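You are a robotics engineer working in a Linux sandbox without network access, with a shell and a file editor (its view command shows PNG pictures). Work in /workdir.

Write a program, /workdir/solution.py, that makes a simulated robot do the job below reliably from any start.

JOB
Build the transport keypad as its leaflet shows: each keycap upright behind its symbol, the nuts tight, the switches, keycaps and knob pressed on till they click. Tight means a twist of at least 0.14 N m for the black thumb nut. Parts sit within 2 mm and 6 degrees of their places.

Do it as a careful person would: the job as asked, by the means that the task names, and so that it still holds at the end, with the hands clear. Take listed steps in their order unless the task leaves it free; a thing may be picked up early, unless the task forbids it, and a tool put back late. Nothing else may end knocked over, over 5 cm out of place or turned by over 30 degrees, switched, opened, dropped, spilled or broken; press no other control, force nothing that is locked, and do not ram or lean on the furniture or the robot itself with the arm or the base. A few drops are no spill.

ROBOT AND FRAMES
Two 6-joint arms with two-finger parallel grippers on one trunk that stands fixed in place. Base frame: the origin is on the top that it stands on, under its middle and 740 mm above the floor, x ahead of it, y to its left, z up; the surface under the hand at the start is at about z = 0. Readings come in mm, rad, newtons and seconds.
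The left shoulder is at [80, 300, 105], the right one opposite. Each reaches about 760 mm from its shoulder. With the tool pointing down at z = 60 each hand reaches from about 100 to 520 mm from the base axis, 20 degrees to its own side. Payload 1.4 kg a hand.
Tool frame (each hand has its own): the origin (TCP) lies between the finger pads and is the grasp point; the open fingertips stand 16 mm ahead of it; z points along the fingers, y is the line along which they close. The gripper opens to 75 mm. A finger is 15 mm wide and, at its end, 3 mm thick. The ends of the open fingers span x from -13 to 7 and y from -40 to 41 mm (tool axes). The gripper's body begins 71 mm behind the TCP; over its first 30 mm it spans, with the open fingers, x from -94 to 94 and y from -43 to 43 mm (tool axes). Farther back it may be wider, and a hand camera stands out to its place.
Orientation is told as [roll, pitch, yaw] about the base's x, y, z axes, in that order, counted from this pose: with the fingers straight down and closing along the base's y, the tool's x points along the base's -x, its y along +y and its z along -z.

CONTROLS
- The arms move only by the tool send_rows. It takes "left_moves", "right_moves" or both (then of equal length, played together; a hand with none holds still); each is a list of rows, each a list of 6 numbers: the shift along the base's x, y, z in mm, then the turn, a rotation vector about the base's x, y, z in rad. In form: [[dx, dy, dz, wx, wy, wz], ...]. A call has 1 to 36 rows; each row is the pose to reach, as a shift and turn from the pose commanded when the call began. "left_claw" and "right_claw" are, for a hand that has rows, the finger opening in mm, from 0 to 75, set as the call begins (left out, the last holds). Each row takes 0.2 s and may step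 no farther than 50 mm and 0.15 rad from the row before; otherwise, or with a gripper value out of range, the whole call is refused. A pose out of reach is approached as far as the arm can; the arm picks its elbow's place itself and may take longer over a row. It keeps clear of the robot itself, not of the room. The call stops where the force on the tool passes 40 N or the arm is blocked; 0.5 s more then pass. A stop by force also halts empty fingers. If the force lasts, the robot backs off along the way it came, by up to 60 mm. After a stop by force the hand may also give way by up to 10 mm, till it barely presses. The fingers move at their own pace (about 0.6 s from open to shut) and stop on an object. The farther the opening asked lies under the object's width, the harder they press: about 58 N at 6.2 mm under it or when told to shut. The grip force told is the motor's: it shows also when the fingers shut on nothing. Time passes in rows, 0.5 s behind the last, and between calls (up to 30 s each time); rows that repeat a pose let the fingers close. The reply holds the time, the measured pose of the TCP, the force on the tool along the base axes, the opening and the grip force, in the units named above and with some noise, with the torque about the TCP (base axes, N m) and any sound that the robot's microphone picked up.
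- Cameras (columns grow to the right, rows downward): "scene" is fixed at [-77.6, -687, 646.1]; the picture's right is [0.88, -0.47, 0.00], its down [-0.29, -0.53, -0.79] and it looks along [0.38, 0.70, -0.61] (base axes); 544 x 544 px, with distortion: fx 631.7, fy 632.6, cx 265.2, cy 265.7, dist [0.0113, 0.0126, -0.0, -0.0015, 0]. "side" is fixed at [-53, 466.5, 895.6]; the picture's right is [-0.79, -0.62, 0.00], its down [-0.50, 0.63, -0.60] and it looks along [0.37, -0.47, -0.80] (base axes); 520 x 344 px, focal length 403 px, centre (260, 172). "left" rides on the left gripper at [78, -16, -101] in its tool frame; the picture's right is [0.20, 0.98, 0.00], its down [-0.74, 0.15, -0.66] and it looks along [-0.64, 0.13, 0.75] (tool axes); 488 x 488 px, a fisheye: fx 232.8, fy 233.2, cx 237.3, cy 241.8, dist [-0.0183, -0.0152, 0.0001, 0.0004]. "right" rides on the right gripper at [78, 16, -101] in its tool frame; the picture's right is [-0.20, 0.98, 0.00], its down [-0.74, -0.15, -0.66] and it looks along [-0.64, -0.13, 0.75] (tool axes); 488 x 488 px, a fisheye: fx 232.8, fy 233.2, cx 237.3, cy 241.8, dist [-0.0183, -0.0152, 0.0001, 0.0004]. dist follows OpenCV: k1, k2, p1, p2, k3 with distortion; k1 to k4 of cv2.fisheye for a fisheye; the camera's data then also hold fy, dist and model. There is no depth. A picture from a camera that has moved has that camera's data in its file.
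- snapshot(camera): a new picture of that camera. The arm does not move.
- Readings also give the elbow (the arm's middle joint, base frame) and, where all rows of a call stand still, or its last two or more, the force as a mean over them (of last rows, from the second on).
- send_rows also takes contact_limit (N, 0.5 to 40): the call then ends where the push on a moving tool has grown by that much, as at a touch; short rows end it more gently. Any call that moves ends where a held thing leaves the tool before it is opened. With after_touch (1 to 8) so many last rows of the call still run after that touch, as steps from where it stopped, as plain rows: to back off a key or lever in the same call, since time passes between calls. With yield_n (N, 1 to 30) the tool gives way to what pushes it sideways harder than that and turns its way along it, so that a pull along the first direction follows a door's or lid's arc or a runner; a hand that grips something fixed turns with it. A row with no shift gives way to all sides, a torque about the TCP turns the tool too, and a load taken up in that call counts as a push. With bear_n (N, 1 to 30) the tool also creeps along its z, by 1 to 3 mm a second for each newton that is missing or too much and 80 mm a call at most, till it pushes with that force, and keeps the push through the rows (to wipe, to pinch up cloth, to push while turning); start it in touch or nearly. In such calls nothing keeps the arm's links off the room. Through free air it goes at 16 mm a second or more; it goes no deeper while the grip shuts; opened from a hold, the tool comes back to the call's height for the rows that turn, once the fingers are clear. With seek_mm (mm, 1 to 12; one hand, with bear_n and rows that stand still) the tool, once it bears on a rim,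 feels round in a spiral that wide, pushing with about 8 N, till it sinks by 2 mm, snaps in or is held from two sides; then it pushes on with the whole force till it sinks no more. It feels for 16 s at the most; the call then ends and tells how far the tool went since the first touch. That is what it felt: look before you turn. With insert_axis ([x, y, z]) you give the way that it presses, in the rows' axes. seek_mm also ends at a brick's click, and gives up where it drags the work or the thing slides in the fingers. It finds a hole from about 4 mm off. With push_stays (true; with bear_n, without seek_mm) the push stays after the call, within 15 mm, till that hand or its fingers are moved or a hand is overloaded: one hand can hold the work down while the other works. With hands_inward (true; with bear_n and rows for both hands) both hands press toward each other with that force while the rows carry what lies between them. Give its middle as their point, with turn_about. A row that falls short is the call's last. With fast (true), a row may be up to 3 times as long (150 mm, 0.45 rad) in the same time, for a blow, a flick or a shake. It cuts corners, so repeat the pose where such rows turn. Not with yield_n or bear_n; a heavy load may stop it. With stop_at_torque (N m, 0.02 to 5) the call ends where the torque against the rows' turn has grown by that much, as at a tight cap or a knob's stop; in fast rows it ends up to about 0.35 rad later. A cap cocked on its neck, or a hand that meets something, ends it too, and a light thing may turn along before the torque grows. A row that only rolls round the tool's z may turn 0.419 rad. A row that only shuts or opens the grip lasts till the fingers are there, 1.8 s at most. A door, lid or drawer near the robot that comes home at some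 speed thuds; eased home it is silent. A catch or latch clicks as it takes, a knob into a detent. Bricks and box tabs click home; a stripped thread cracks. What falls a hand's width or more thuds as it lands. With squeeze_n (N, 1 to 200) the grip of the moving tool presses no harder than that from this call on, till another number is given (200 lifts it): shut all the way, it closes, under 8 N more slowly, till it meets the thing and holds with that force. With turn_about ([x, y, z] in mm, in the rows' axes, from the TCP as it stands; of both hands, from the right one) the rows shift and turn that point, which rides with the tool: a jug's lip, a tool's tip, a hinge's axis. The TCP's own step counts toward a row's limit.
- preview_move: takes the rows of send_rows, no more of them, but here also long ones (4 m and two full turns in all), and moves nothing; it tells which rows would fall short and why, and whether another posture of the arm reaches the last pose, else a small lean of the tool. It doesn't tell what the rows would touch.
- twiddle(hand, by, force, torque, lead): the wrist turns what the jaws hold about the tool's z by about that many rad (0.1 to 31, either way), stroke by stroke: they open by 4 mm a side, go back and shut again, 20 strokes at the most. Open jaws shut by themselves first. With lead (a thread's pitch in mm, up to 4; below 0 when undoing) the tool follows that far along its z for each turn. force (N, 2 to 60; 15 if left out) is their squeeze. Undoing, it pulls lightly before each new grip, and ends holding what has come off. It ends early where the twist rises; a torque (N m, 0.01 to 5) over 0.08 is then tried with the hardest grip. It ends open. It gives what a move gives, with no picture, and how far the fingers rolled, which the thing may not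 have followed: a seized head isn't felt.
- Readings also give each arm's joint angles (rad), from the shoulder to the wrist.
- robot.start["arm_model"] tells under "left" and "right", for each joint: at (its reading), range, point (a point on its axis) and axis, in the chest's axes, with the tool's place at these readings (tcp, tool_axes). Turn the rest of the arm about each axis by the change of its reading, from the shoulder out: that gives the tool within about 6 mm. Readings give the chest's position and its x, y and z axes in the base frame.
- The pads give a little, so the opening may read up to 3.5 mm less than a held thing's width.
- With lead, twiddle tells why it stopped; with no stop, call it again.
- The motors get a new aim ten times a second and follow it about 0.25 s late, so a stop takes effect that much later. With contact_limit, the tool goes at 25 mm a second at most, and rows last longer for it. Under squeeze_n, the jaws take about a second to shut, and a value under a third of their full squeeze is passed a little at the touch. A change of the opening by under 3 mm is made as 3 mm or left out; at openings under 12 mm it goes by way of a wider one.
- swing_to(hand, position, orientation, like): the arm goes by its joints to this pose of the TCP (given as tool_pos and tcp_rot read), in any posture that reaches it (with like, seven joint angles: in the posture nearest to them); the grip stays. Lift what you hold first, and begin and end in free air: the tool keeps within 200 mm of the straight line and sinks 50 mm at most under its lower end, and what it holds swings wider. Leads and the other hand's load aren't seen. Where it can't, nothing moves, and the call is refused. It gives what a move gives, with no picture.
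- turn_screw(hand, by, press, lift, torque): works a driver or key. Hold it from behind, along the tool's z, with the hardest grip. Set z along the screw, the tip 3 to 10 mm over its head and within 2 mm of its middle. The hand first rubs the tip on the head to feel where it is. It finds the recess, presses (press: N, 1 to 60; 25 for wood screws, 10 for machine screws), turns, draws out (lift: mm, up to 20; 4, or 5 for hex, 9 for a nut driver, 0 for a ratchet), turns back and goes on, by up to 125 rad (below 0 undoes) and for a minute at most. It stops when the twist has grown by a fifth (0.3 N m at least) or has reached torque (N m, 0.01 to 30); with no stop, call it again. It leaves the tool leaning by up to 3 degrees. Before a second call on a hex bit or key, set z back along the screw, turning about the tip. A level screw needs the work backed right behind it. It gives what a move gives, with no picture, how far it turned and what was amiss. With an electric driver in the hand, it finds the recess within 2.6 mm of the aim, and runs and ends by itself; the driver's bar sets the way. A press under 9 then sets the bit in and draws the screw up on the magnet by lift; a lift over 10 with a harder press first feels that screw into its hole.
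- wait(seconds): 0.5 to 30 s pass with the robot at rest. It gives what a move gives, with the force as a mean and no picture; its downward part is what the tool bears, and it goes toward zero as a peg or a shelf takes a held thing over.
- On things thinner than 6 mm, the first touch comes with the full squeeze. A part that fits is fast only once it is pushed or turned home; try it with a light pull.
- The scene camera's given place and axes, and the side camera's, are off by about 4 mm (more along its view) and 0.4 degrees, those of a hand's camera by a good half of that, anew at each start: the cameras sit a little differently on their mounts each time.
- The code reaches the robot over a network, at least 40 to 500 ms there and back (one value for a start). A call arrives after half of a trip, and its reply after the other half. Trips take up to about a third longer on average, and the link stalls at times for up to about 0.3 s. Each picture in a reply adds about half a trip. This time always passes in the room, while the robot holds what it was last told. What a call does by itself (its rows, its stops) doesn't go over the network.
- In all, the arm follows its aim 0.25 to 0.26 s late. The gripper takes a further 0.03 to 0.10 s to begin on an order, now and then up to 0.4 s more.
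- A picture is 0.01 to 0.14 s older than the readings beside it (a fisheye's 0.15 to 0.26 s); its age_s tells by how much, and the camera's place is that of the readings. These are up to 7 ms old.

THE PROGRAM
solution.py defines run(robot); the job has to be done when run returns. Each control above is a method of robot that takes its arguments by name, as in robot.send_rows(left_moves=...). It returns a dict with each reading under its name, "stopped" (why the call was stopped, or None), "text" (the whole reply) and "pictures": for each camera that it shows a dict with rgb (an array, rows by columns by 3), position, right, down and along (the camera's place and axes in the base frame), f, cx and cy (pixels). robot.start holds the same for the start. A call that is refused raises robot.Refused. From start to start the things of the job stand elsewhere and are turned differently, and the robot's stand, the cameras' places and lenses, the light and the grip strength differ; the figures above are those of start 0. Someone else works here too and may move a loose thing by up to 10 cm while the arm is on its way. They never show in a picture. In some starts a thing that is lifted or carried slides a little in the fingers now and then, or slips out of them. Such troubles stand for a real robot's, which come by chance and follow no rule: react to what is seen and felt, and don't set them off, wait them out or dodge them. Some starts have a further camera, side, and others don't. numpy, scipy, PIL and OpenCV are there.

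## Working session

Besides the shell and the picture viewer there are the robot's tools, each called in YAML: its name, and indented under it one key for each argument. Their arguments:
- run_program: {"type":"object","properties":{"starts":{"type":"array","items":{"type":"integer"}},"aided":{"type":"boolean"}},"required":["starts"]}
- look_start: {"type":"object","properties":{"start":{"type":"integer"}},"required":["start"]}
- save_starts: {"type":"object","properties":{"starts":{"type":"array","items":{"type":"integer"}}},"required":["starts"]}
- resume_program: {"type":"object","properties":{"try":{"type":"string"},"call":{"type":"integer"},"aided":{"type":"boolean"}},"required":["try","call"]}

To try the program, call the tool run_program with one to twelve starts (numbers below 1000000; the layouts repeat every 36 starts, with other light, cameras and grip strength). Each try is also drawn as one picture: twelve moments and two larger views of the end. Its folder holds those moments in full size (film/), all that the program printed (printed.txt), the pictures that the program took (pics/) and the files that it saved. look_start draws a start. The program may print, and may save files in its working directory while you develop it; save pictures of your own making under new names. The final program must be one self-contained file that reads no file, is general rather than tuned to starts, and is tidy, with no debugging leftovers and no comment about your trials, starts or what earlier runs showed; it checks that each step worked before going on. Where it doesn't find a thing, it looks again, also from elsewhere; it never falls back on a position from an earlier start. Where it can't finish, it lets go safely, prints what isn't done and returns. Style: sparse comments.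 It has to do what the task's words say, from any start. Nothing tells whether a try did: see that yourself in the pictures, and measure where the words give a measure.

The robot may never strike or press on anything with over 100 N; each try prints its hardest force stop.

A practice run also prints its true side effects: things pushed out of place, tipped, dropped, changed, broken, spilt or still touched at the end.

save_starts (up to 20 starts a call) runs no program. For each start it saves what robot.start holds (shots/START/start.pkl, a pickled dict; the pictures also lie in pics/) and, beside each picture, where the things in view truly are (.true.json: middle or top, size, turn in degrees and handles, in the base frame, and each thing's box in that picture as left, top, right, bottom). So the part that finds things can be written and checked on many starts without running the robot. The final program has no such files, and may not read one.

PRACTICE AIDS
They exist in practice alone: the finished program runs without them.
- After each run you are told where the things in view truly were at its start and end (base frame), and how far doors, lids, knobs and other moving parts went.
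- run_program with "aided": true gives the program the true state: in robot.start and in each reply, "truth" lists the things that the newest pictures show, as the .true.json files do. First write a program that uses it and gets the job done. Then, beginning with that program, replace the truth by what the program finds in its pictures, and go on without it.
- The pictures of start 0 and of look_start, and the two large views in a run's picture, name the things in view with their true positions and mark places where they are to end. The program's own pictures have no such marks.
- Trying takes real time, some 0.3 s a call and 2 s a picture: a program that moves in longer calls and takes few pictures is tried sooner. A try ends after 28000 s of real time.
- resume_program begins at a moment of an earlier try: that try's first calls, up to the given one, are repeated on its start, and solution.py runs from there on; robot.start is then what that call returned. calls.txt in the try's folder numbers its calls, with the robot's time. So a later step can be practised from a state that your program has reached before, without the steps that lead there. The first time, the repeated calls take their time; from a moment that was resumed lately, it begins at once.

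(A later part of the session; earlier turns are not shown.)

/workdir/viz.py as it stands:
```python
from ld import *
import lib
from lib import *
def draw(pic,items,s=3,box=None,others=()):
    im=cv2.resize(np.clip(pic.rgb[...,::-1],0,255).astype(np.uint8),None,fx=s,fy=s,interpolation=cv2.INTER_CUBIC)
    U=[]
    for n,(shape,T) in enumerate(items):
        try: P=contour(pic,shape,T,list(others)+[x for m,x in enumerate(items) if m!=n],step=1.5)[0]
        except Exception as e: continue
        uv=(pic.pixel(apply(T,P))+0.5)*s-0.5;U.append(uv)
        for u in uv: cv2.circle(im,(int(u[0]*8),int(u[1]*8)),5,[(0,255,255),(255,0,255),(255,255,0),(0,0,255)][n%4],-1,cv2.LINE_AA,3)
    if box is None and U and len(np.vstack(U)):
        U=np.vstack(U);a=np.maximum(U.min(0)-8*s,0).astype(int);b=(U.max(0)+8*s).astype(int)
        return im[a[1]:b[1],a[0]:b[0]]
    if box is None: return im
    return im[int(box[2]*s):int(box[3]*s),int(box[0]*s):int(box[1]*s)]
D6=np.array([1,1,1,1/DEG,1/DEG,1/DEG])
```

```bash
cd /workdir && cat src/i_job.py
```

```text
# ---------------------------------------------------------------- the job

TWIST = 0.14 + 0.05 + 0.04  # tight, the wrist's own friction and a margin, in N m


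class Job(Bench):
    def __init__(self, robot):
        super().__init__(robot)
        self.working = None

    def park(self, arm):
        self.travel(arm, from_stance(arm.name, np.array([0, 260, 190, 0, 0, 0])))

    def travel(self, arm, goal, **options):
        if self.working not in (None, arm):
            self.park(self.working)
        self.working = arm
        path = self.route(arm, goal)
        if not arm.send(path + path[-1:] * 2, **options):
            arm.failures.append(goal)
            raise Setback('the way was blocked')
        arm.trim()

    def visit(self, point, roll=0., arms=None):
        """A near view of a point."""
        (cost, goal), arm = min(((self.vantage(arm, np.asarray(point, float), roll), arm) for arm in arms or self.arms),
                                key=lambda o: o[0][0] - 0.5 * (o[1] is self.working))
        if np.isinf(cost):
            raise Setback('no view of the place')
        self.travel(arm, goal, claw=75)
        return View(arm, self.things)

    def look(self, arm, *wanted):
        """Measure the wanted things along with the nearest large one."""
        view = View(arm, self.things)
        others = [t for t in (*self.trays, self.base) if t.T is not None and t not in wanted]
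        others.sort(key=lambda t: norm((t.pose - arm.pose)[:2, 3]))
        if not any(t.large and t is not arm.held for t in wanted):
            view.see(others[0])
        return view, [view.see(t) for t in wanted]

    def scan(self, view, parts):
        """Check what is known in a view, and look for those of parts that are missing."""
        for thing in self.things:
            if thing.known and thing.large and view.covers(thing) and not view.see(thing) and thing in self.trays:
                was, thing.T = thing.T, None
                view.find_large(thing, [TRAY_TOP], LYING, 0.7)
                if thing.T is None:
                    thing.put(was, np.array(LYING) / 3)
        for part in parts:
            if part.T is None and part.large:
                view.find_large(part, *part.haunts)
            elif part.T is not None and not part.parent and view.covers(part):
                view.confirm(part)
        if any(part.T is None and not part.large for part in parts):
            places = [at(x, y, self.ground(x, y)) for x, y, z in view.spots() if self.leeway(np.array([[x, y, z]])) > 20]
            view.find_small(self.small, parts, places[:14])

    def survey(self):
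        for arm, tray in zip(self.arms, self.trays):
            View(arm, self.things, Picture(arm.reply['pictures'][arm.name])).fit_fingers()
            side = np.sign(FEET[arm.name][1])
            for swing in (max(side * arm.q[0], 0.15), -0.3, -0.95):
                arm.move(from_stance(arm.name, np.array([side * swing, 260, 210, 0, 0, 0])), hold=2)
                view = View(arm, self.things)
                arm.cast = colour_cast(view.pic)
                if tray.T is None:
                    view.find_large(tray, [TRAY_TOP], LYING, 0.7)
                self.scan(view, [self.base] * (tray.T is not None))
            arm.move(from_stance(arm.name, np.array([0, 260, 190, 0, 0, 0])))
        if any(tray.T is None for tray in self.trays):
            raise Stuck('the trays are not to be seen')
        kits = [self.board, self.plate, *self.switches], [*self.nuts, *self.caps, self.knob]
        for arm, tray, kit in list(zip(self.arms, self.trays, kits))[::-1]:
            for x, y, roll in ((60, 55, 0), (60, -55, -0.6), (-70, -50, -0.9), (-70, 50, 0.9)):
                self.scan(self.visit(apply(tray.T, (x, y, TRAY_TOP)), roll, [arm]), kit)
        for part in (self.board, self.base):
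            for x, roll in ((-40, 0.5), (40, -0.5)):
                if part.T is not None:
                    self.scan(self.visit(apply(part.T, (x, 0, 10)), roll), [part, self.plate])

    def find(self, part):
        """Search round where a part went missing, then all over the work place. A small one may be salvaged instead."""
        stray, size = bool(part.trail) and not part.large, part.lies[0].size[0]
        if stray and len(part.trail) > 1 and self.salvage(part, part.trail.pop()):
            return
        points = [apply(t.T, (x, y, TRAY_TOP)) for t in self.trays for x in (-80, 70) for y in (-75, 75)]
        middle = np.mean(points, 0)
        points += [middle + (x, y, 0) for x in (-130, 0, 110) for y in (-70, 70)]
        near = part.trail[0] if part.trail else self.trays[part not in self.switches and not part.large].T[:3, 3]
        points.sort(key=lambda p: norm(p - near))
        points = [near + (x, y, 0) for x, y in ((0, 0), (80, 0), (-70, 0), (0, 100), (0, -100))] + points
        for k, point in enumerate(points):
            niches, marks = self.niches(point, size) if stray else (), []
            for roll in (0, 1, -1) if stray else [0.6 * (k % 3 - 1)]:
                with contextlib.suppress(Setback):
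                    view = self.visit((*point[:2], 12), roll)
                    self.scan(view, [p for p in (self.base, *self.parts) if not p.done])
                    if part.T is not None:
                        return
                    marks += [view.strangeness(niches, size)] if len(niches) else []
            if len(marks) > 1 and self.rummage(part, niches, np.array(marks)):
                return
        raise Stuck(f'the {part.kind} is not to be found')

    def rummage(self, part, niches, marks):
        """Reach for a part at the niches that several views have marked most."""
        size, views = part.lies[0].size[0], np.isfinite(marks).sum(0)
        odds = np.nansum(np.sqrt(np.maximum(marks, 0)), 0) / np.maximum(views, 2.5) * (views > 1)
        for _ in range(3):
            left = odds * 0.75 ** sum(norm((niches - place)[:, :2]) < 0.8 * size for place in part.trail[1:])
            best = (left / (1 + (norm(niches - part.trail[0]) / 300) ** 2)).argmax()
            note('rummage', niches[best], odds[best] ** 2, left[best] ** 2)
            if left[best] < 0.38:
                break
            weights = np.maximum(odds - 0.9 * odds[best], 0) * (norm(niches - niches[best]) < 0.6 * size)
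            if self.salvage(part, weights @ niches / weights.sum()):
                return True
        return False

    def pick(self, arm, part, grip):
        width, opening, planned, grips = part.widths[grip[1]], part.openings[grip[1]], part.pose, part.grips
        self.travel(arm, up(planned @ part.grips[grip], RISE), claw=opening)
        view, _ = self.look(arm)
        if not view.confirm(part):
            raise Setback(f'the {part.kind} is not where it was')
        change = untwist(inv(planned) @ part.pose)
        if norm(change[:3]) > 8 or norm(change[3:]) > 0.15 or part.grips is not grips:
            raise Setback(f'the {part.kind} lies otherwise than thought')
        arm.move(up(part.pose @ part.grips[grip], 8), step=10, hold=2)
        self.look(arm, part)
        goal = part.pose @ part.grips[grip]
        if part.kind == 'nut' and part.trail and part.onward is None:
            self.feel_nut(arm, part, goal)
        if part is self.plate and part.grips[grip][2, 3] > TIP - PLATE:
            arm.lower(goal, 4, 1)
            arm.ease(-1.5)
        else:
            arm.settle(goal, 1.2 if part.large else 0.8, 0.7 if part.large else 0.5)
            arm.stay(1)
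            arm.settle(goal, 1.4, 0.9, hold=2)
        across, high = arm.miss(goal)
        if across > 3 or high > 2.5:
            arm.failures.append(goal)
            if part.trail:
                part.lose()
            raise Setback('something is in the way of the fingers')
        arm.stay(6, claw=0, squeeze_n=part.squeeze)
        note('grip', part.kind, arm.width - width, untwist(inv(goal) @ arm.pose))
        if not -3.5 < arm.width - width < 0.9:
            arm.stay(3, claw=opening)
            arm.failures.append(goal)
            part.lose()
            raise Setback(f'the {part.kind} is not held right')
        part.origin = part.pose
        arm.hold(part, inv(part.grips[grip] @ twist(untwist(inv(goal) @ arm.pose) * (1, 0, 1, 0, 1, 0))))
        if part.large:
            arm.move(up(goal, RISE), step=10)
            arm.settle(up(goal, RISE), 5, 2.5)

    def feel_nut(self, arm, nut, goal):
        """A nut looks much the same upside down, but then it is narrow at the top."""
        arm.settle(up(goal, 4), 1, 0.5, hold=1)
        arm.stay(6, claw=0, squeeze_n=10)
        narrow = 10 < arm.width < nut.widths[0] - 4
        note('feel', arm.width)
        arm.stay(3, claw=nut.openings[0])
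        if narrow:
            nut.rest(nut.lies[-1])
            raise Setback('the nut lies upside down')

    def release(self, arm, T, spread, parent=None, play=NUDGED):
        """Let go of the held part, now at T on parent, and back off to see it."""
        part = arm.held
        arm.ease()
        arm.held, arm.clicked = None, False
        part.put(T, spread, parent, play)
        arm.stay(4, claw=min(arm.width + SPARE, 75))
        arm.move(up(arm.pose, RISE), step=15, hold=2)

    def set_down(self, arm, place):
        part, arm.clicked = arm.held, False
        self.travel(arm, up(place, 20) @ inv(part.T))
        self.look(arm, part)
        if abs(arm.lower(place @ inv(part.T), 5, 2)) > 6 and place is not part.origin:
            raise Setback('the place is not free')
        self.release(arm, place, np.array(part.haunts[1] if part.large else LYING) / 3)
        if not self.look(arm, part)[1][0]:
            part.lose()
            raise Setback(f'the {part.kind} did not stay')

    def put_back(self):
        for arm in self.arms:
            if arm.held:
                self.set_down(arm, arm.held.origin)

    def move_to(self, part, place):
        cost, arm, grip, spin = self.best_grip(part, self.placing, place) if place is not None else [np.inf] * 4
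        if np.isinf(cost):
            part.lose()
            raise Setback(f'no way to move the {part.kind}')
        self.pick(arm, part, grip)
        self.set_down(arm, place @ spin)

    def tip_over(self, part):
        """Bring a fallen part one side nearer to upright: take it leaning one way and let go leaning the other."""
        place = self.turning_place(part)
        cost, arm, grip, spin = self.best_grip(part, self.tipping, place) if place is not None else [np.inf] * 4
        if np.isinf(cost):
            return self.move_to(part, place)
        self.pick(arm, part, grip)
        self.let_fall(arm, place @ part.onward @ spin)

    def let_fall(self, arm, place):
        """Lower the held part till it touches and let it come to rest as it will."""
        part, arm.clicked = arm.held, False
        self.travel(arm, up(place, 20) @ inv(part.T))
        self.look(arm)
        arm.lower(place @ inv(part.T), 5, 2)
        self.release(arm, place, LYING)
        part.lose()

    def salvage(self, part, centre):
        """Take a small part that lies askew or hemmed in to a free place; the second time, topple it there."""
        part.trail.append(centre)
        cost, arm, goal, opening = self.snatch(part, centre)
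        if np.isinf(cost):
            return False
        self.travel(arm, up(goal, RISE), claw=opening)
        self.look(arm)
        arm.move(up(goal, 8), step=10, hold=2)
        arm.settle(goal, 1.5, 1, hold=1)
        arm.ease()
        arm.stay(6, claw=0, squeeze_n=20)
        note('snatch', part.kind, arm.width, untwist(inv(goal) @ arm.pose))
        if not 5 < arm.width < opening - 5:
            arm.stay(3, claw=opening)
            arm.move(up(arm.pose, RISE), step=15)
            return False
        part.rest(part.lies[0])
        arm.hold(part, inv(goal) @ at(*centre - (0, 0, 9), yaw_of(goal) + np.pi))
        arm.grasp = 9
        arm.move(up(arm.pose, RISE), step=10)
        again = part.origin is not None and norm(part.origin[:2, 3] - centre[:2]) < 25
        part.origin = self.landing(arm, part, TO_CAMERA * again)
        self.let_fall(arm, part.origin)
        return True

    def set_base(self, base):
        """Put the base where both hands reach it."""
        for part in (self.board, self.plate):
            if part.T is None:
                with contextlib.suppress(Stuck):
                    self.find(part)
        self.move_to(base, self.base_place())
        other, = (arm for arm in self.arms if arm is not self.working)
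        with contextlib.suppress(Setback):
            self.visit(apply(base.T, (0, 0, BASE_TOP)), 0, [other]).see(base)

    def fetch(self, part):
        """Take a part in a grip that suits its seat, righted and by way of a stopover if need be; gives the hand and the turn."""
        for _ in range(14):
            if part.T is None:
                self.find(part)
            elif part.onward is not None:
                self.tip_over(part)
            elif np.isfinite(self.effort(part)):
                _, arm, grip, spin = self.best_grip(part, self.seating, self.base.pose)
                self.pick(arm, part, grip)
                return arm, spin
            elif part is self.board:
                self.set_base(self.base)
            else:
                self.move_to(part, None if part.large else self.stopover(part))
        raise Setback(f'no hand can bring the {part.kind}')

    def check_base(self, arm, *wanted):
        """Measure the base and things on or over it."""
        self.base.loosen(SHOVED)
        view, seen = self.look(arm, *dict.fromkeys([self.base, *wanted]))
        if not seen[0]:
            self.base.lose()
            raise Setback('the base is not where it was')
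        return seen[-1]

    def aim_up(self, arm, part, seat):
        """Bring the held part over its seat, measuring both; gives the tool's pose with the part seated."""
        over = lambda aside: part.home.pose @ at(0, aside, part.hover) @ seat @ inv(part.T)
        asides = [y for y in (32, -32) if part.large and np.isfinite(self.strain(arm, over(y)[None]))][:1]
        for aside in (*asides, 0, 0, 0):
            self.travel(arm, over(aside))
            part.loosen(part.play / 20)
            self.check_base(arm, part.home, part)
            if arm.miss(over(0))[0] < 4:
                break
        return part.home.pose @ seat @ inv(part.T)

    def insert(self, arm, part, seat):
        """Feel for the seat, each time where it is likeliest after the misses so far."""
        steps = np.linspace(-2.4, 2.4, 17)
        shifts = np.stack(np.meshgrid(steps, steps), -1).reshape(-1, 2)
        odds, pushes, arm.clicked = (1 + ((shifts / (0.9, 0.6)) ** 2).sum(1)) ** -1.5, 0, False
        for attempt in range(9):
            if attempt % 3 == 0:
                goal = self.aim_up(arm, part, seat)
            axes = rz(yaw_of(goal))[:2, :2]
            height = arm.lower(at(*axes @ shifts[odds.argmax()]) @ goal, part.entry + 2.5, 0.8 if part.large else 0.5, 115 * part.large)
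            tried = (arm.pose - goal)[:2, 3] @ axes
            note('lowered', part.kind, height, tried, shifts[odds.argmax()], arm.clicked)
            if (arm.clicked or height < part.sunk) and not (part.kind == 'nut' and height < 1.5) and (not part.forces or arm.push(part.forces)):
                note('in', part.kind, attempt, untwist(inv(goal) @ arm.pose))
                return arm.miss(goal)[1]
            odds *= 1 - 0.8 * np.exp(-(norm(shifts - tried) / 0.8) ** 4)
            arm.ease(6)
            pushes += height < part.sunk
            if pushes > 2:
                break
        raise Setback(f'the {part.kind} does not go on')

    def fit_on(self, part):
        arm, spin = self.fetch(part)
        seat = part.seat @ spin
        height = self.insert(arm, part, seat)
        if part.kind == 'nut':
            self.release(arm, up(seat, min(height, 5)), (.2, .2, 1.5, .005, .005, .001), part.home, (0, 0, 1, 0, 0, 0))
        else:
            spread = (.4, .4, .2, .002, .002, .003) if part.large else (.2, .2, 1, .005, .005, .02)
            self.release(arm, seat, spread, part.home, np.array(spread) / 3)
        if part is self.plate:
            part.shape = plate_shape((55, 52, 35))
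        seen = self.check_base(arm, part.home, part)
        note('seated', part.kind, seen, untwist(inv(seat) @ part.T))
        if not seen and not part.forces:
            part.lose()
            raise Setback(f'the {part.kind} is not on its seat')

    def screw(self, nut):
        """Run a nut down its stud stroke by stroke, till it lies on the plate and takes the twist."""
        arm = min(self.arms, key=lambda a: self.seating(a, nut, self.base.pose).min() - 0.3 * (a is self.working))
        tool = lambda yaw, z=0.: down(*apply(nut.pose, (0, 0, nut.grips[0, 0, 2, 3] + z)), yaw)
        yaws = np.arctan2(*(nut.pose[:3, 3] - FEET[arm.name])[1::-1]) + np.arange(-16, 17) * 0.135
        runs = ndimage.label(np.isfinite(self.strain(arm, tool(yaws), RISE)))[0]
        if not runs.any():
            raise Stuck('the nut is out of reach')
        yaws = yaws[runs == np.bincount(runs)[1:].argmax() + 1][::-1]
        self.travel(arm, tool(yaws[0], RISE), claw=nut.openings[0])
        width, slipping = nut.widths[0], 0
        for _ in range(int(26 * np.pi / (np.ptp(yaws) + 0.1)) + 5):
            self.check_base(arm, nut)
            height = nut.T[2, 3] - PLATE_TOP
            arm.settle(tool(yaws[0]), 1, 1.2)
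            arm.stay(3, claw=0, squeeze_n=200)
            held, reached, tight = abs(arm.width - width) < 2, 0, False
            if held:
                arm.steer(tool(yaws[0], -2))
                reached, tight = self.stroke(arm, tool(yaws, -2), 2 if height < 2.2 else len(yaws))
                note('stroke', tight, reached, len(yaws), 'h', height, arm.miss(tool(0))[1], 'T', arm.torque, untwist(self.base.pose))
                arm.ease()
            arm.stay(3, claw=nut.openings[0])
            self.base.loosen(NUDGED)
            nut.loosen((0, 0, .5, 0, 0, 0))
            if not held:
                raise Setback('the nut is not held right')
            slipping += (height < 1.8) * (yaws[0] - yaws[reached])
            if tight and height < 3 or slipping > 25:
                arm.move(up(arm.pose, RISE), step=15, hold=2)
                self.check_base(arm, nut)
                note('tight', nut.T[2, 3] - PLATE_TOP)
                return
            arm.send([arm.as_read(tool(yaw)) for yaw in (*yaws[reached::-2], yaws[0], yaws[0])], fast=True)
        raise Stuck('the nut does not get tight')

    def stroke(self, arm, poses, rows):
        """Turn a nut through poses, so many rows at a time; gives how far it got and whether it is tight."""
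        width, path = arm.width, [arm.as_read(T) for T in poses]
        for first in range(1, len(path), rows):
            done = arm.send(path[first:first + rows])
            torque, reached = arm.torque, min(first + rows, len(path)) - 1
            if torque > TWIST - 0.03 and arm.stay() and torque + arm.torque > 2 * TWIST:
                return reached, True
            if not done or arm.width < width - 2:
                return reached, False
        return len(path) - 1, False

    def persist(self, step, part):
        """Try a step again and again, finding anew what has gone."""
        for _ in range(10):
            try:
                self.put_back()
                if self.base.T is None:
                    self.find(self.base)
                return step(part)
            except Setback as trouble:
                print(f'{trouble}; trying again')
                with contextlib.suppress(Setback):
                    self.working.ease(15)
        raise Stuck(f'the {part.kind} could not be fitted')

    def mount(self, part):
        if part.parent is not part.home:
            self.fit_on(part)
        if part.kind == 'nut':
            self.screw(part)
        part.done = True

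    def effort(self, part):
        return self.best_grip(part, self.seating, self.base.pose)[0] if part.T is not None and part.onward is None else np.inf

    def inspect(self):
        """The parts that can't be seen at their seats."""
        doubtful = [*self.nuts, *self.caps, self.knob]
        for x, roll in ((-70, 0.6), (70, -0.6), (-90, -0.6), (90, 0.6), (0, 0)):
            if doubtful:
                with contextlib.suppress(Setback):
                    view = self.visit(apply(self.base.T, (x, 0, STUD_TOP)), roll)
                    view.see(self.base)
                    doubtful = [p for p in doubtful if not (view.covers(p) and view.see(p) and view.unlike(p, p.pose) < 0.5)]
                    note('doubtful', [p.kind for p in doubtful])
        return doubtful

    def assemble(self):
        for group in ([self.board], [self.plate], self.nuts, self.switches, self.caps, [self.knob]):
            while any(not part.done for part in group):
                self.persist(self.mount, min((part for part in group if not part.done), key=self.effort))

    def build(self):
        self.survey()
        self.persist(self.set_base, self.base)
        self.assemble()
        for part in self.inspect():
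            part.lose()
            part.done = False
        self.assemble()

    def leave(self):
        """Let go of what is held, low over where it came from, and take the hands away."""
        with contextlib.suppress(Setback):
            self.put_back()
        for arm in self.arms:
            with contextlib.suppress(Setback):
                if arm.held:
                    self.release(arm, arm.held.pose, LYING)
                if arm is self.working:
                    self.park(arm)


def run(robot):
    job = Job(robot)
    try:
        job.build()
    except (Stuck, Setback, robot.Refused) as trouble:
        print(f'Stopped: {trouble}. Not done:', ', '.join(part.kind for part in job.parts if not part.done))
    else:
        print('The keypad is built.')
    job.leave()
```

```bash
cd /workdir && cat t66.py; echo ------; cat t64.py; echo ------; cat dev_full.py; echo ------; cat dev_drop2.py; echo -----; cat rig.py; cat build.py; cat sub.py
```

```text
from t57 import *
import time
from t64 import job_from
job=job_from(28,421);V={v['n']:v for v in load_views('28:421',range(113,130))}
class Off(View):
    camera=property(lambda s:s.C)
riv=View.rivals
for rolls in((0,),(0,.4,-.4)):
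  View.rivals=lambda s,t,T:[R@se3(rx(a),(0,0,0)) for R in riv(s,t,T) for a in rolls]
  for n in(114,116,118,120,122,125,127,129):
    v=V[n];arm=job.arms[v['name']=='right'];arm.width=v['width'];arm.cast=v['cast'];A=dict(v['all'])
    job.base.put(v['C']@A['base'],(.3,)*3+(.003,)*3);job.board.put(inv(A['base'])@A['board'],(.3,)*3+(.003,)*3,job.base);job.plate.T=None
    job.base.belief.P[arm.slot]*=0;job.base.belief.P[:,arm.slot]*=0
    w=Off(arm,job.things,v['pic']);w.C=v['C'];t0=time.time();w.find_large(job.plate,*DROPPED['plate'])
    print(n,job.plate.T is not None and ((untwist(inv(job.base.T)@job.plate.T)*D6).round(),w.fit(job.plate)[1].score),[w.rectangle(job.plate,z,9) is not None for z in(4,18,32)] if job.plate.T is None else '','%.1fs'%(time.time()-t0))
------
from rig import *
from scipy.optimize import linprog
from show import run_dir
class FR: Refused=Exception
def job_from(run,st):
    r=FR();r.start=pickle.load(open(run_dir(f'{run}:{st}')+'/calls.pkl','rb'))[0][2];job=Job(r)
    tr=json.load(open(glob.glob(run_dir(f'{run}:{st}')+'/*.json')[0])) if 0 else None
    from show import load_views
    V=load_views(f'{run}:{st}',[]);v=[v for v in V if v['n']<=39][-1];pool=list(v['all'])
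    for t in job.things:
        k=[i for i,(kind,_) in enumerate(pool) if kind==t.kind]
        if k: t.put(v['C']@pool.pop(k[0])[1],LYING)
    return job
def rest(job,part,x,y,yaw):
    P=footprint(part,-.2,3);W=apply(at(x,y,0,yaw),P)*(1,1,0);eye=np.array([x,y,1e5]);C=se3(np.eye(3),eye)
    far=cast([(t.shape,inv(C)@t.pose) for t in job.things if t.known and t is not part],unit(W-eye))[0];h=np.maximum(np.nan_to_num(1e5-far*-unit(W-eye)[:,2],neginf=0),0)
    z,a,b=linprog([1,0,0],A_ub=-np.c_[np.ones(len(P)),P[:,:2]],b_ub=-h,bounds=[(None,None)]*3).x
    return at(x,y,z,yaw)@se3(turn((np.arctan(b),-np.arctan(a),0)),(0,0,0))@at(z=1.6)
if __name__=='__main__':
  rng=np.random.default_rng(0);tot={}
  for st in sys.argv[1:]:
    job=job_from(28,st);t0=time.time();B=job.base_place();print(st,untwist(B)*D6,'%.1fs'%(time.time()-t0));job.base.T=B
    for part in (job.board,job.plate):
        c,arm,grip,spin=job.best_grip(part,job.seating,B);T0=part.T
        arm.follow(up(T0@part.grips[grip],22));arm.aim=arm.read;arm.width=49.5;arm.hold(part,inv(part.grips[grip]));ps=[]
        for aside in(32,0):
            goal=B@at(0,aside,part.hover)@part.seat@inv(part.T);path=job.route(arm,goal);ps+=[T@part.T for T in path];arm.follow(goal);arm.aim=goal
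        arm.held=None
        for T in ps[::2]+[ps[-3],ps[-5]]:
            R=rest(job,part,*T[:2,3]+rng.normal(size=2)*6,yaw_of(T)+rng.normal()*.05);part.put(R,LYING)
            c,a,g,_=job.best_grip(part,job.seating,B);any_=min(job.picking(a,part).min() for a in job.arms);w=part.widths[g[1]] if np.isfinite(c) else 'pick' if np.isfinite(any_) else 'none'
            tot[part.kind,w]=tot.get((part.kind,w),0)+1
            if np.isinf(c): print(' ',part.kind,w,(untwist(inv(B)@R)*D6).round(),R[:3,3].round(),'tilt%.0f'%(tilt_of(R)/DEG))
        part.put(part.seat,LYING,job.base);part.done=True
  print(tot)
------
import sys; sys.path.insert(0,'/workdir')
from rig import *
def body(job):
    try: job.build()
    except (Stuck,Setback) as e: say('STUCK',e);print('STUCK',e)
    else: say('BUILT');print('BUILT')
    job.leave()
def run(robot): dev(robot,body)
------
import sys; sys.path.insert(0,'/workdir')
from rig import *
import rig
Tap.limit=2300
def body(job):
    rng=np.random.default_rng(int(abs(job.arms[0].read[0,3])*100)+1)
    keep=sorted(rng.choice(7,2,replace=False))
    todo=[job.board,job.plate,*job.nuts,*[job.switches[k] for k in keep],*[job.caps[k] for k in keep],job.knob]
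    drops=[job.board,job.plate,job.plate,job.board,None][rng.integers(5):][:1]+[todo[k] for k in rng.choice(np.arange(2,9),3,replace=False)]
    drops=[p for p in drops if p];say('PLAN',[p.kind for p in drops])
    route=job.route
    def route2(arm,goal):
        path=route(arm,goal);part=arm.held
        if part in drops and len(path)>4:
            drops.remove(part)
            k=int(min(rng.uniform(.15,1.3),1)*len(path));w=arm.width
            arm.send(path[:k]);arm.held=None;part.T,part.parent=arm.pose@part.T,None
            arm.send(path[k:k+1] or path[-1:],claw=min(w+8,75));arm.stay(3,claw=0);p=part.T[:3,3];part.lose()
            say('DROP',part.kind,p.round(),apply(inv(job.base.T),p).round())
            raise Setback(f'the {part.kind} slipped out')
        return path
    job.route=route2
    try:
        job.survey();job.persist(job.set_base,job.base)
        for p in todo: job.persist(job.mount,p)
    except (Stuck,Setback) as e: say('STUCK',e);print('STUCK',e)
    else: say('BUILT');print('BUILT')
    job.leave()
def run(robot): dev(robot,body)
-----
# development harness: logging, overlays, checkpoints
import os
os.environ['OMP_NUM_THREADS']=os.environ['OPENBLAS_NUM_THREADS']='1'
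import sys,pickle,time,traceback;sys.path.insert(0,'/workdir')
import lib
from lib import *
cv2.setNumThreads(1)
D6=np.array([1,1,1,1/DEG,1/DEG,1/DEG])
np.set_printoptions(precision=2,suppress=True,linewidth=220)
class Tap:
    limit=2700;over=False
    def __init__(s,robot): s.r=robot;s.start=robot.start;s.n=0;s.Refused=robot.Refused;s.log=[('start',{},robot.start)];s.f=open('out.txt','w');s.t=0
    def __getattr__(s,k):
        def call(**kw):
            if s.t>s.limit and not s.over: s.over=True;raise Stuck('dev time limit')
            r=getattr(s.r,k)(**kw);s.n+=1;s.log.append((k,kw,{a:b for a,b in r.items() if a!='pictures'}));s.t=r.get('time',s.t);return r
        return call
    def say(s,*a): print('[%d t%.0f]'%(s.n,s.t),*['%.2f'%x if isinstance(x,float) else x*D6 if isinstance(x,np.ndarray) and x.shape==(6,) else x for x in a],file=s.f,flush=True)
TAP=None
def say(*a): TAP.say(*a)
def extra(r): return [l for l in r['text'].split('\n') if not l.startswith(('left_','right_','time','chest','right joints','left joints','stops so far'))]
def hook():
    fit=View.fit;init=View.__init__;see=View.see
    def init2(s,arm,things,pic=None):
        init(s,arm,things,pic);s.drawn=[];s.n=TAP.n
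        s.rec=dict(n=s.n,q=arm.q.copy(),play=arm.play.copy(),width=arm.width,name=arm.name,read=arm.read,drawn=s.drawn,pic={k:v for k,v in s.pic.__dict__.items() if k not in('rgb','gradient','ids')},lens=arm.lens,C=s.camera,cast=arm.cast,all=[],held=arm.held and arm.held.kind)
        b=cv2.imencode('.png',s.pic.rgb.astype(np.uint8))[1].tobytes();f=open('pngs.bin','ab' if VIEWS else 'wb');s.rec['at']=(f.tell(),len(b));f.write(b);f.close();VIEWS.append(s.rec)
    def fit2(s,th,*a):
        t0=time.process_time();H,f=fit(s,th,*a);Z=inv(s.camera)@th.pose
        if sys._getframe(1).f_code.co_name=='trial': return H,f
        say('  fit',th.kind,'%.2f %d s%d'%(f.score,f.count,f.surprise),untwist(inv(Z)@f.T),'sd',np.sqrt(np.diag(H@s.arm.belief.P@H.T))[:3],'%.2fs'%(time.process_time()-t0))
        s.drawn.append((th.kind,f.T,f.score,f.count));s.rec.update(lens=s.arm.lens,C=s.camera,cast=s.arm.cast,all=[(t.kind,inv(s.camera)@t.pose) for t in s.things if t.known])
        return H,f
    View.fit=fit2;View.__init__=init2
    lib.note=lambda *a:say('#',*a)
def tap(robot):
    global TAP
    TAP=Tap(robot)
    take=Arm.take
    def take2(s,r):
        take(s,r);P=s.pose;k,kw,_=TAP.log[-1]
        o={a.split('_')[-1]:round(b,1) for a,b in kw.items() if 'moves' not in a};n=len(kw.get(s.name+'_moves',[]))
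        say(s.name[0],n,o or '',P[:3,3].round(1),'y%.1f t%.1f'%(yaw_of(P@se3(DOWN,(0,0,0)))/DEG,tilt_of(P)/DEG),'F',np.round(r.get(s.name+'_mean force',r[s.name+'_force']),1),'Tz',r[s.name+'_ft_torque'][2],'w',s.width,r[s.name+'_grip_force'],*extra(r));return r
    Arm.take=take2;hook()
    lib.print=lambda *a:say('!!',*a)
    for name in('pick','set_down','fit_on','find','screw','set_base','move_to','inspect','tip_over','salvage'):
        def wrap_(f,name=name):
            def g(s,*a,**k):
                say('==',name,*[getattr(x,'kind',getattr(x,'name',(untwist(x) if x.ndim>1 else x) if isinstance(x,np.ndarray) else str(x).replace('np.int64',''))) for x in a],'cpu%.0f'%time.process_time());return f(s,*a,**k)
            return g
        setattr(Job,name,wrap_(getattr(Job,name)))
    return TAP
VIEWS=[]
def finish(job=None):
    if job:
        for t in job.things: say('END',t.kind,untwist(t.pose) if t.known else None,getattr(t,'done',''))
    say('cpu%.0f'%time.process_time())
    pickle.dump(VIEWS,open('views.pkl','wb'))
    pickle.dump(TAP.log,open('calls.pkl','wb'))
def save(name,job):
    for a in job.arms: a.robot=None
    pickle.dump(job,open(name+'.pkl','wb'));say('CHECKPOINT',name)
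    for a in job.arms: a.robot=TAP
def load(path):
    job=pickle.load(open(path,'rb'))
    for a in job.arms: a.robot=TAP
    return job
def dev(robot,body):
    robot=tap(robot);job=None
    try: job=Job(robot);body(job)
    except Exception: say('CRASH',traceback.format_exc());print(traceback.format_exc()[-300:])
    finally: finish(job)
import glob,sys
src=''.join(open(f).read() for f in sorted(glob.glob('/workdir/src/*.py')))
open('/workdir/lib.py','w').write(src)
def sub(f,*pairs):
    s=open('/workdir/src/'+f).read()
    for a,b in zip(pairs[::2],pairs[1::2]):
        assert s.count(a)==1,(f,a,s.count(a))
        s=s.replace(a,b)
    open('/workdir/src/'+f,'w').write(s)
def between(f,a,b,new):
    s=open('/workdir/src/'+f).read()
    i=s.index(a);j=s.index(b,i) if b else len(s)
    open('/workdir/src/'+f,'w').write(s[:i]+new+s[j:])
```

```bash
cd /workdir && cat show.py t57.py | head -80; python3 show.py 28:421 114 116 118 120 122 125
```

```text
# show.py RUN[:START] n1 n2 ... : overlays of the fits in the views taken at those calls
from viz import *
import sys,glob
def shape_of(kind):
    if kind in CAPS: return cap_shape(*CAPS[kind])
    return tray_shape((-70,70) if kind=='rack' else ()) if kind in('rack','tray') else getattr(lib,kind+'_shape')()
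def run_dir(run):
    a=str(run).split(':')
    return sorted(glob.glob(f'/workdir/runs/{int(a[0]):03d}_'+('start'+a[1] if a[1:] else '*')))[0]
def load_views(run,only=None):
    V=pickle.load(open(run_dir(run)+'/views.pkl','rb'))
    for v in V:
        p=Picture.__new__(Picture);p.__dict__.update(v['pic']);v['pic']=p
        if only is None or v['n'] in only:
            if 'png' not in v: v['png']=np.fromfile(run_dir(run)+'/pngs.bin',np.uint8,v['at'][1],offset=v['at'][0])
            p.rgb=cv2.imdecode(v['png'],1).astype(np.float32)
    return V
if __name__=='__main__':
    a=sys.argv[1:];s=2;box=(0,488,0,400);cols=2;plain=False
    while a[0][0]=='-':
        o=a.pop(0)
        if o=='-z': s=4;box=(160,320,130,290);cols=3
        if o=='-s': s=1.3;cols=3
        if o=='-p': plain=True
    V={v['n']:v for v in load_views(a[0],[int(n) for n in a[1:]])};ims=[]
    for n in a[1:]:
        v=V[int(n)];kinds=[d[0] for d in v['drawn']]
        ims.append(draw(v['pic'],[] if plain else [(shape_of(d[0]),d[1]) for d in v['drawn']],s,box,[(fingers(v['width'],1.2),inv(v['lens']))]+[(shape_of(k),T) for k,T in v['all'] if k not in kinds]))
    mont(ims,'/workdir/v/a.png',min(cols,len(ims)),labels=a[1:])
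from show import *
cv2.setNumThreads(1)
def scene_of(v,skip=()):
    return [(fingers(v['width'],1.2),inv(v['lens']))]+[(plate_shape((55,52,35)) if k=='plate' else shape_of(k),T) for k,T in v['all'] if k not in skip]
def render(v,box):
    uv=np.stack(np.meshgrid(np.arange(box[0],box[1]),np.arange(box[2],box[3])),-1).astype(float)
    far,col,own=cast(scene_of(v),v['pic'].ray(uv).reshape(-1,3),TABLE)
    return col.reshape(uv.shape[:2]+(3,))
if __name__=='__main__':
    ims=[];box=(130,350,90,290)
    for r,n in (('25:376',786),('25:387',744),('24:330',159),('24:330',688),('24:336',1032),('21:293',716)):
        v=[x for x in load_views(r,[n]) if x['n']==n][0]
        a=v['pic'].rgb[box[2]:box[3],box[0]:box[1]];b=np.nan_to_num(render(v,box),nan=128)
        ims+=[a.clip(0,255).astype(np.uint8)[...,::-1],b.clip(0,255).astype(np.uint8)[...,::-1]]
    mont(ims,'v/a.png',4,2)
```

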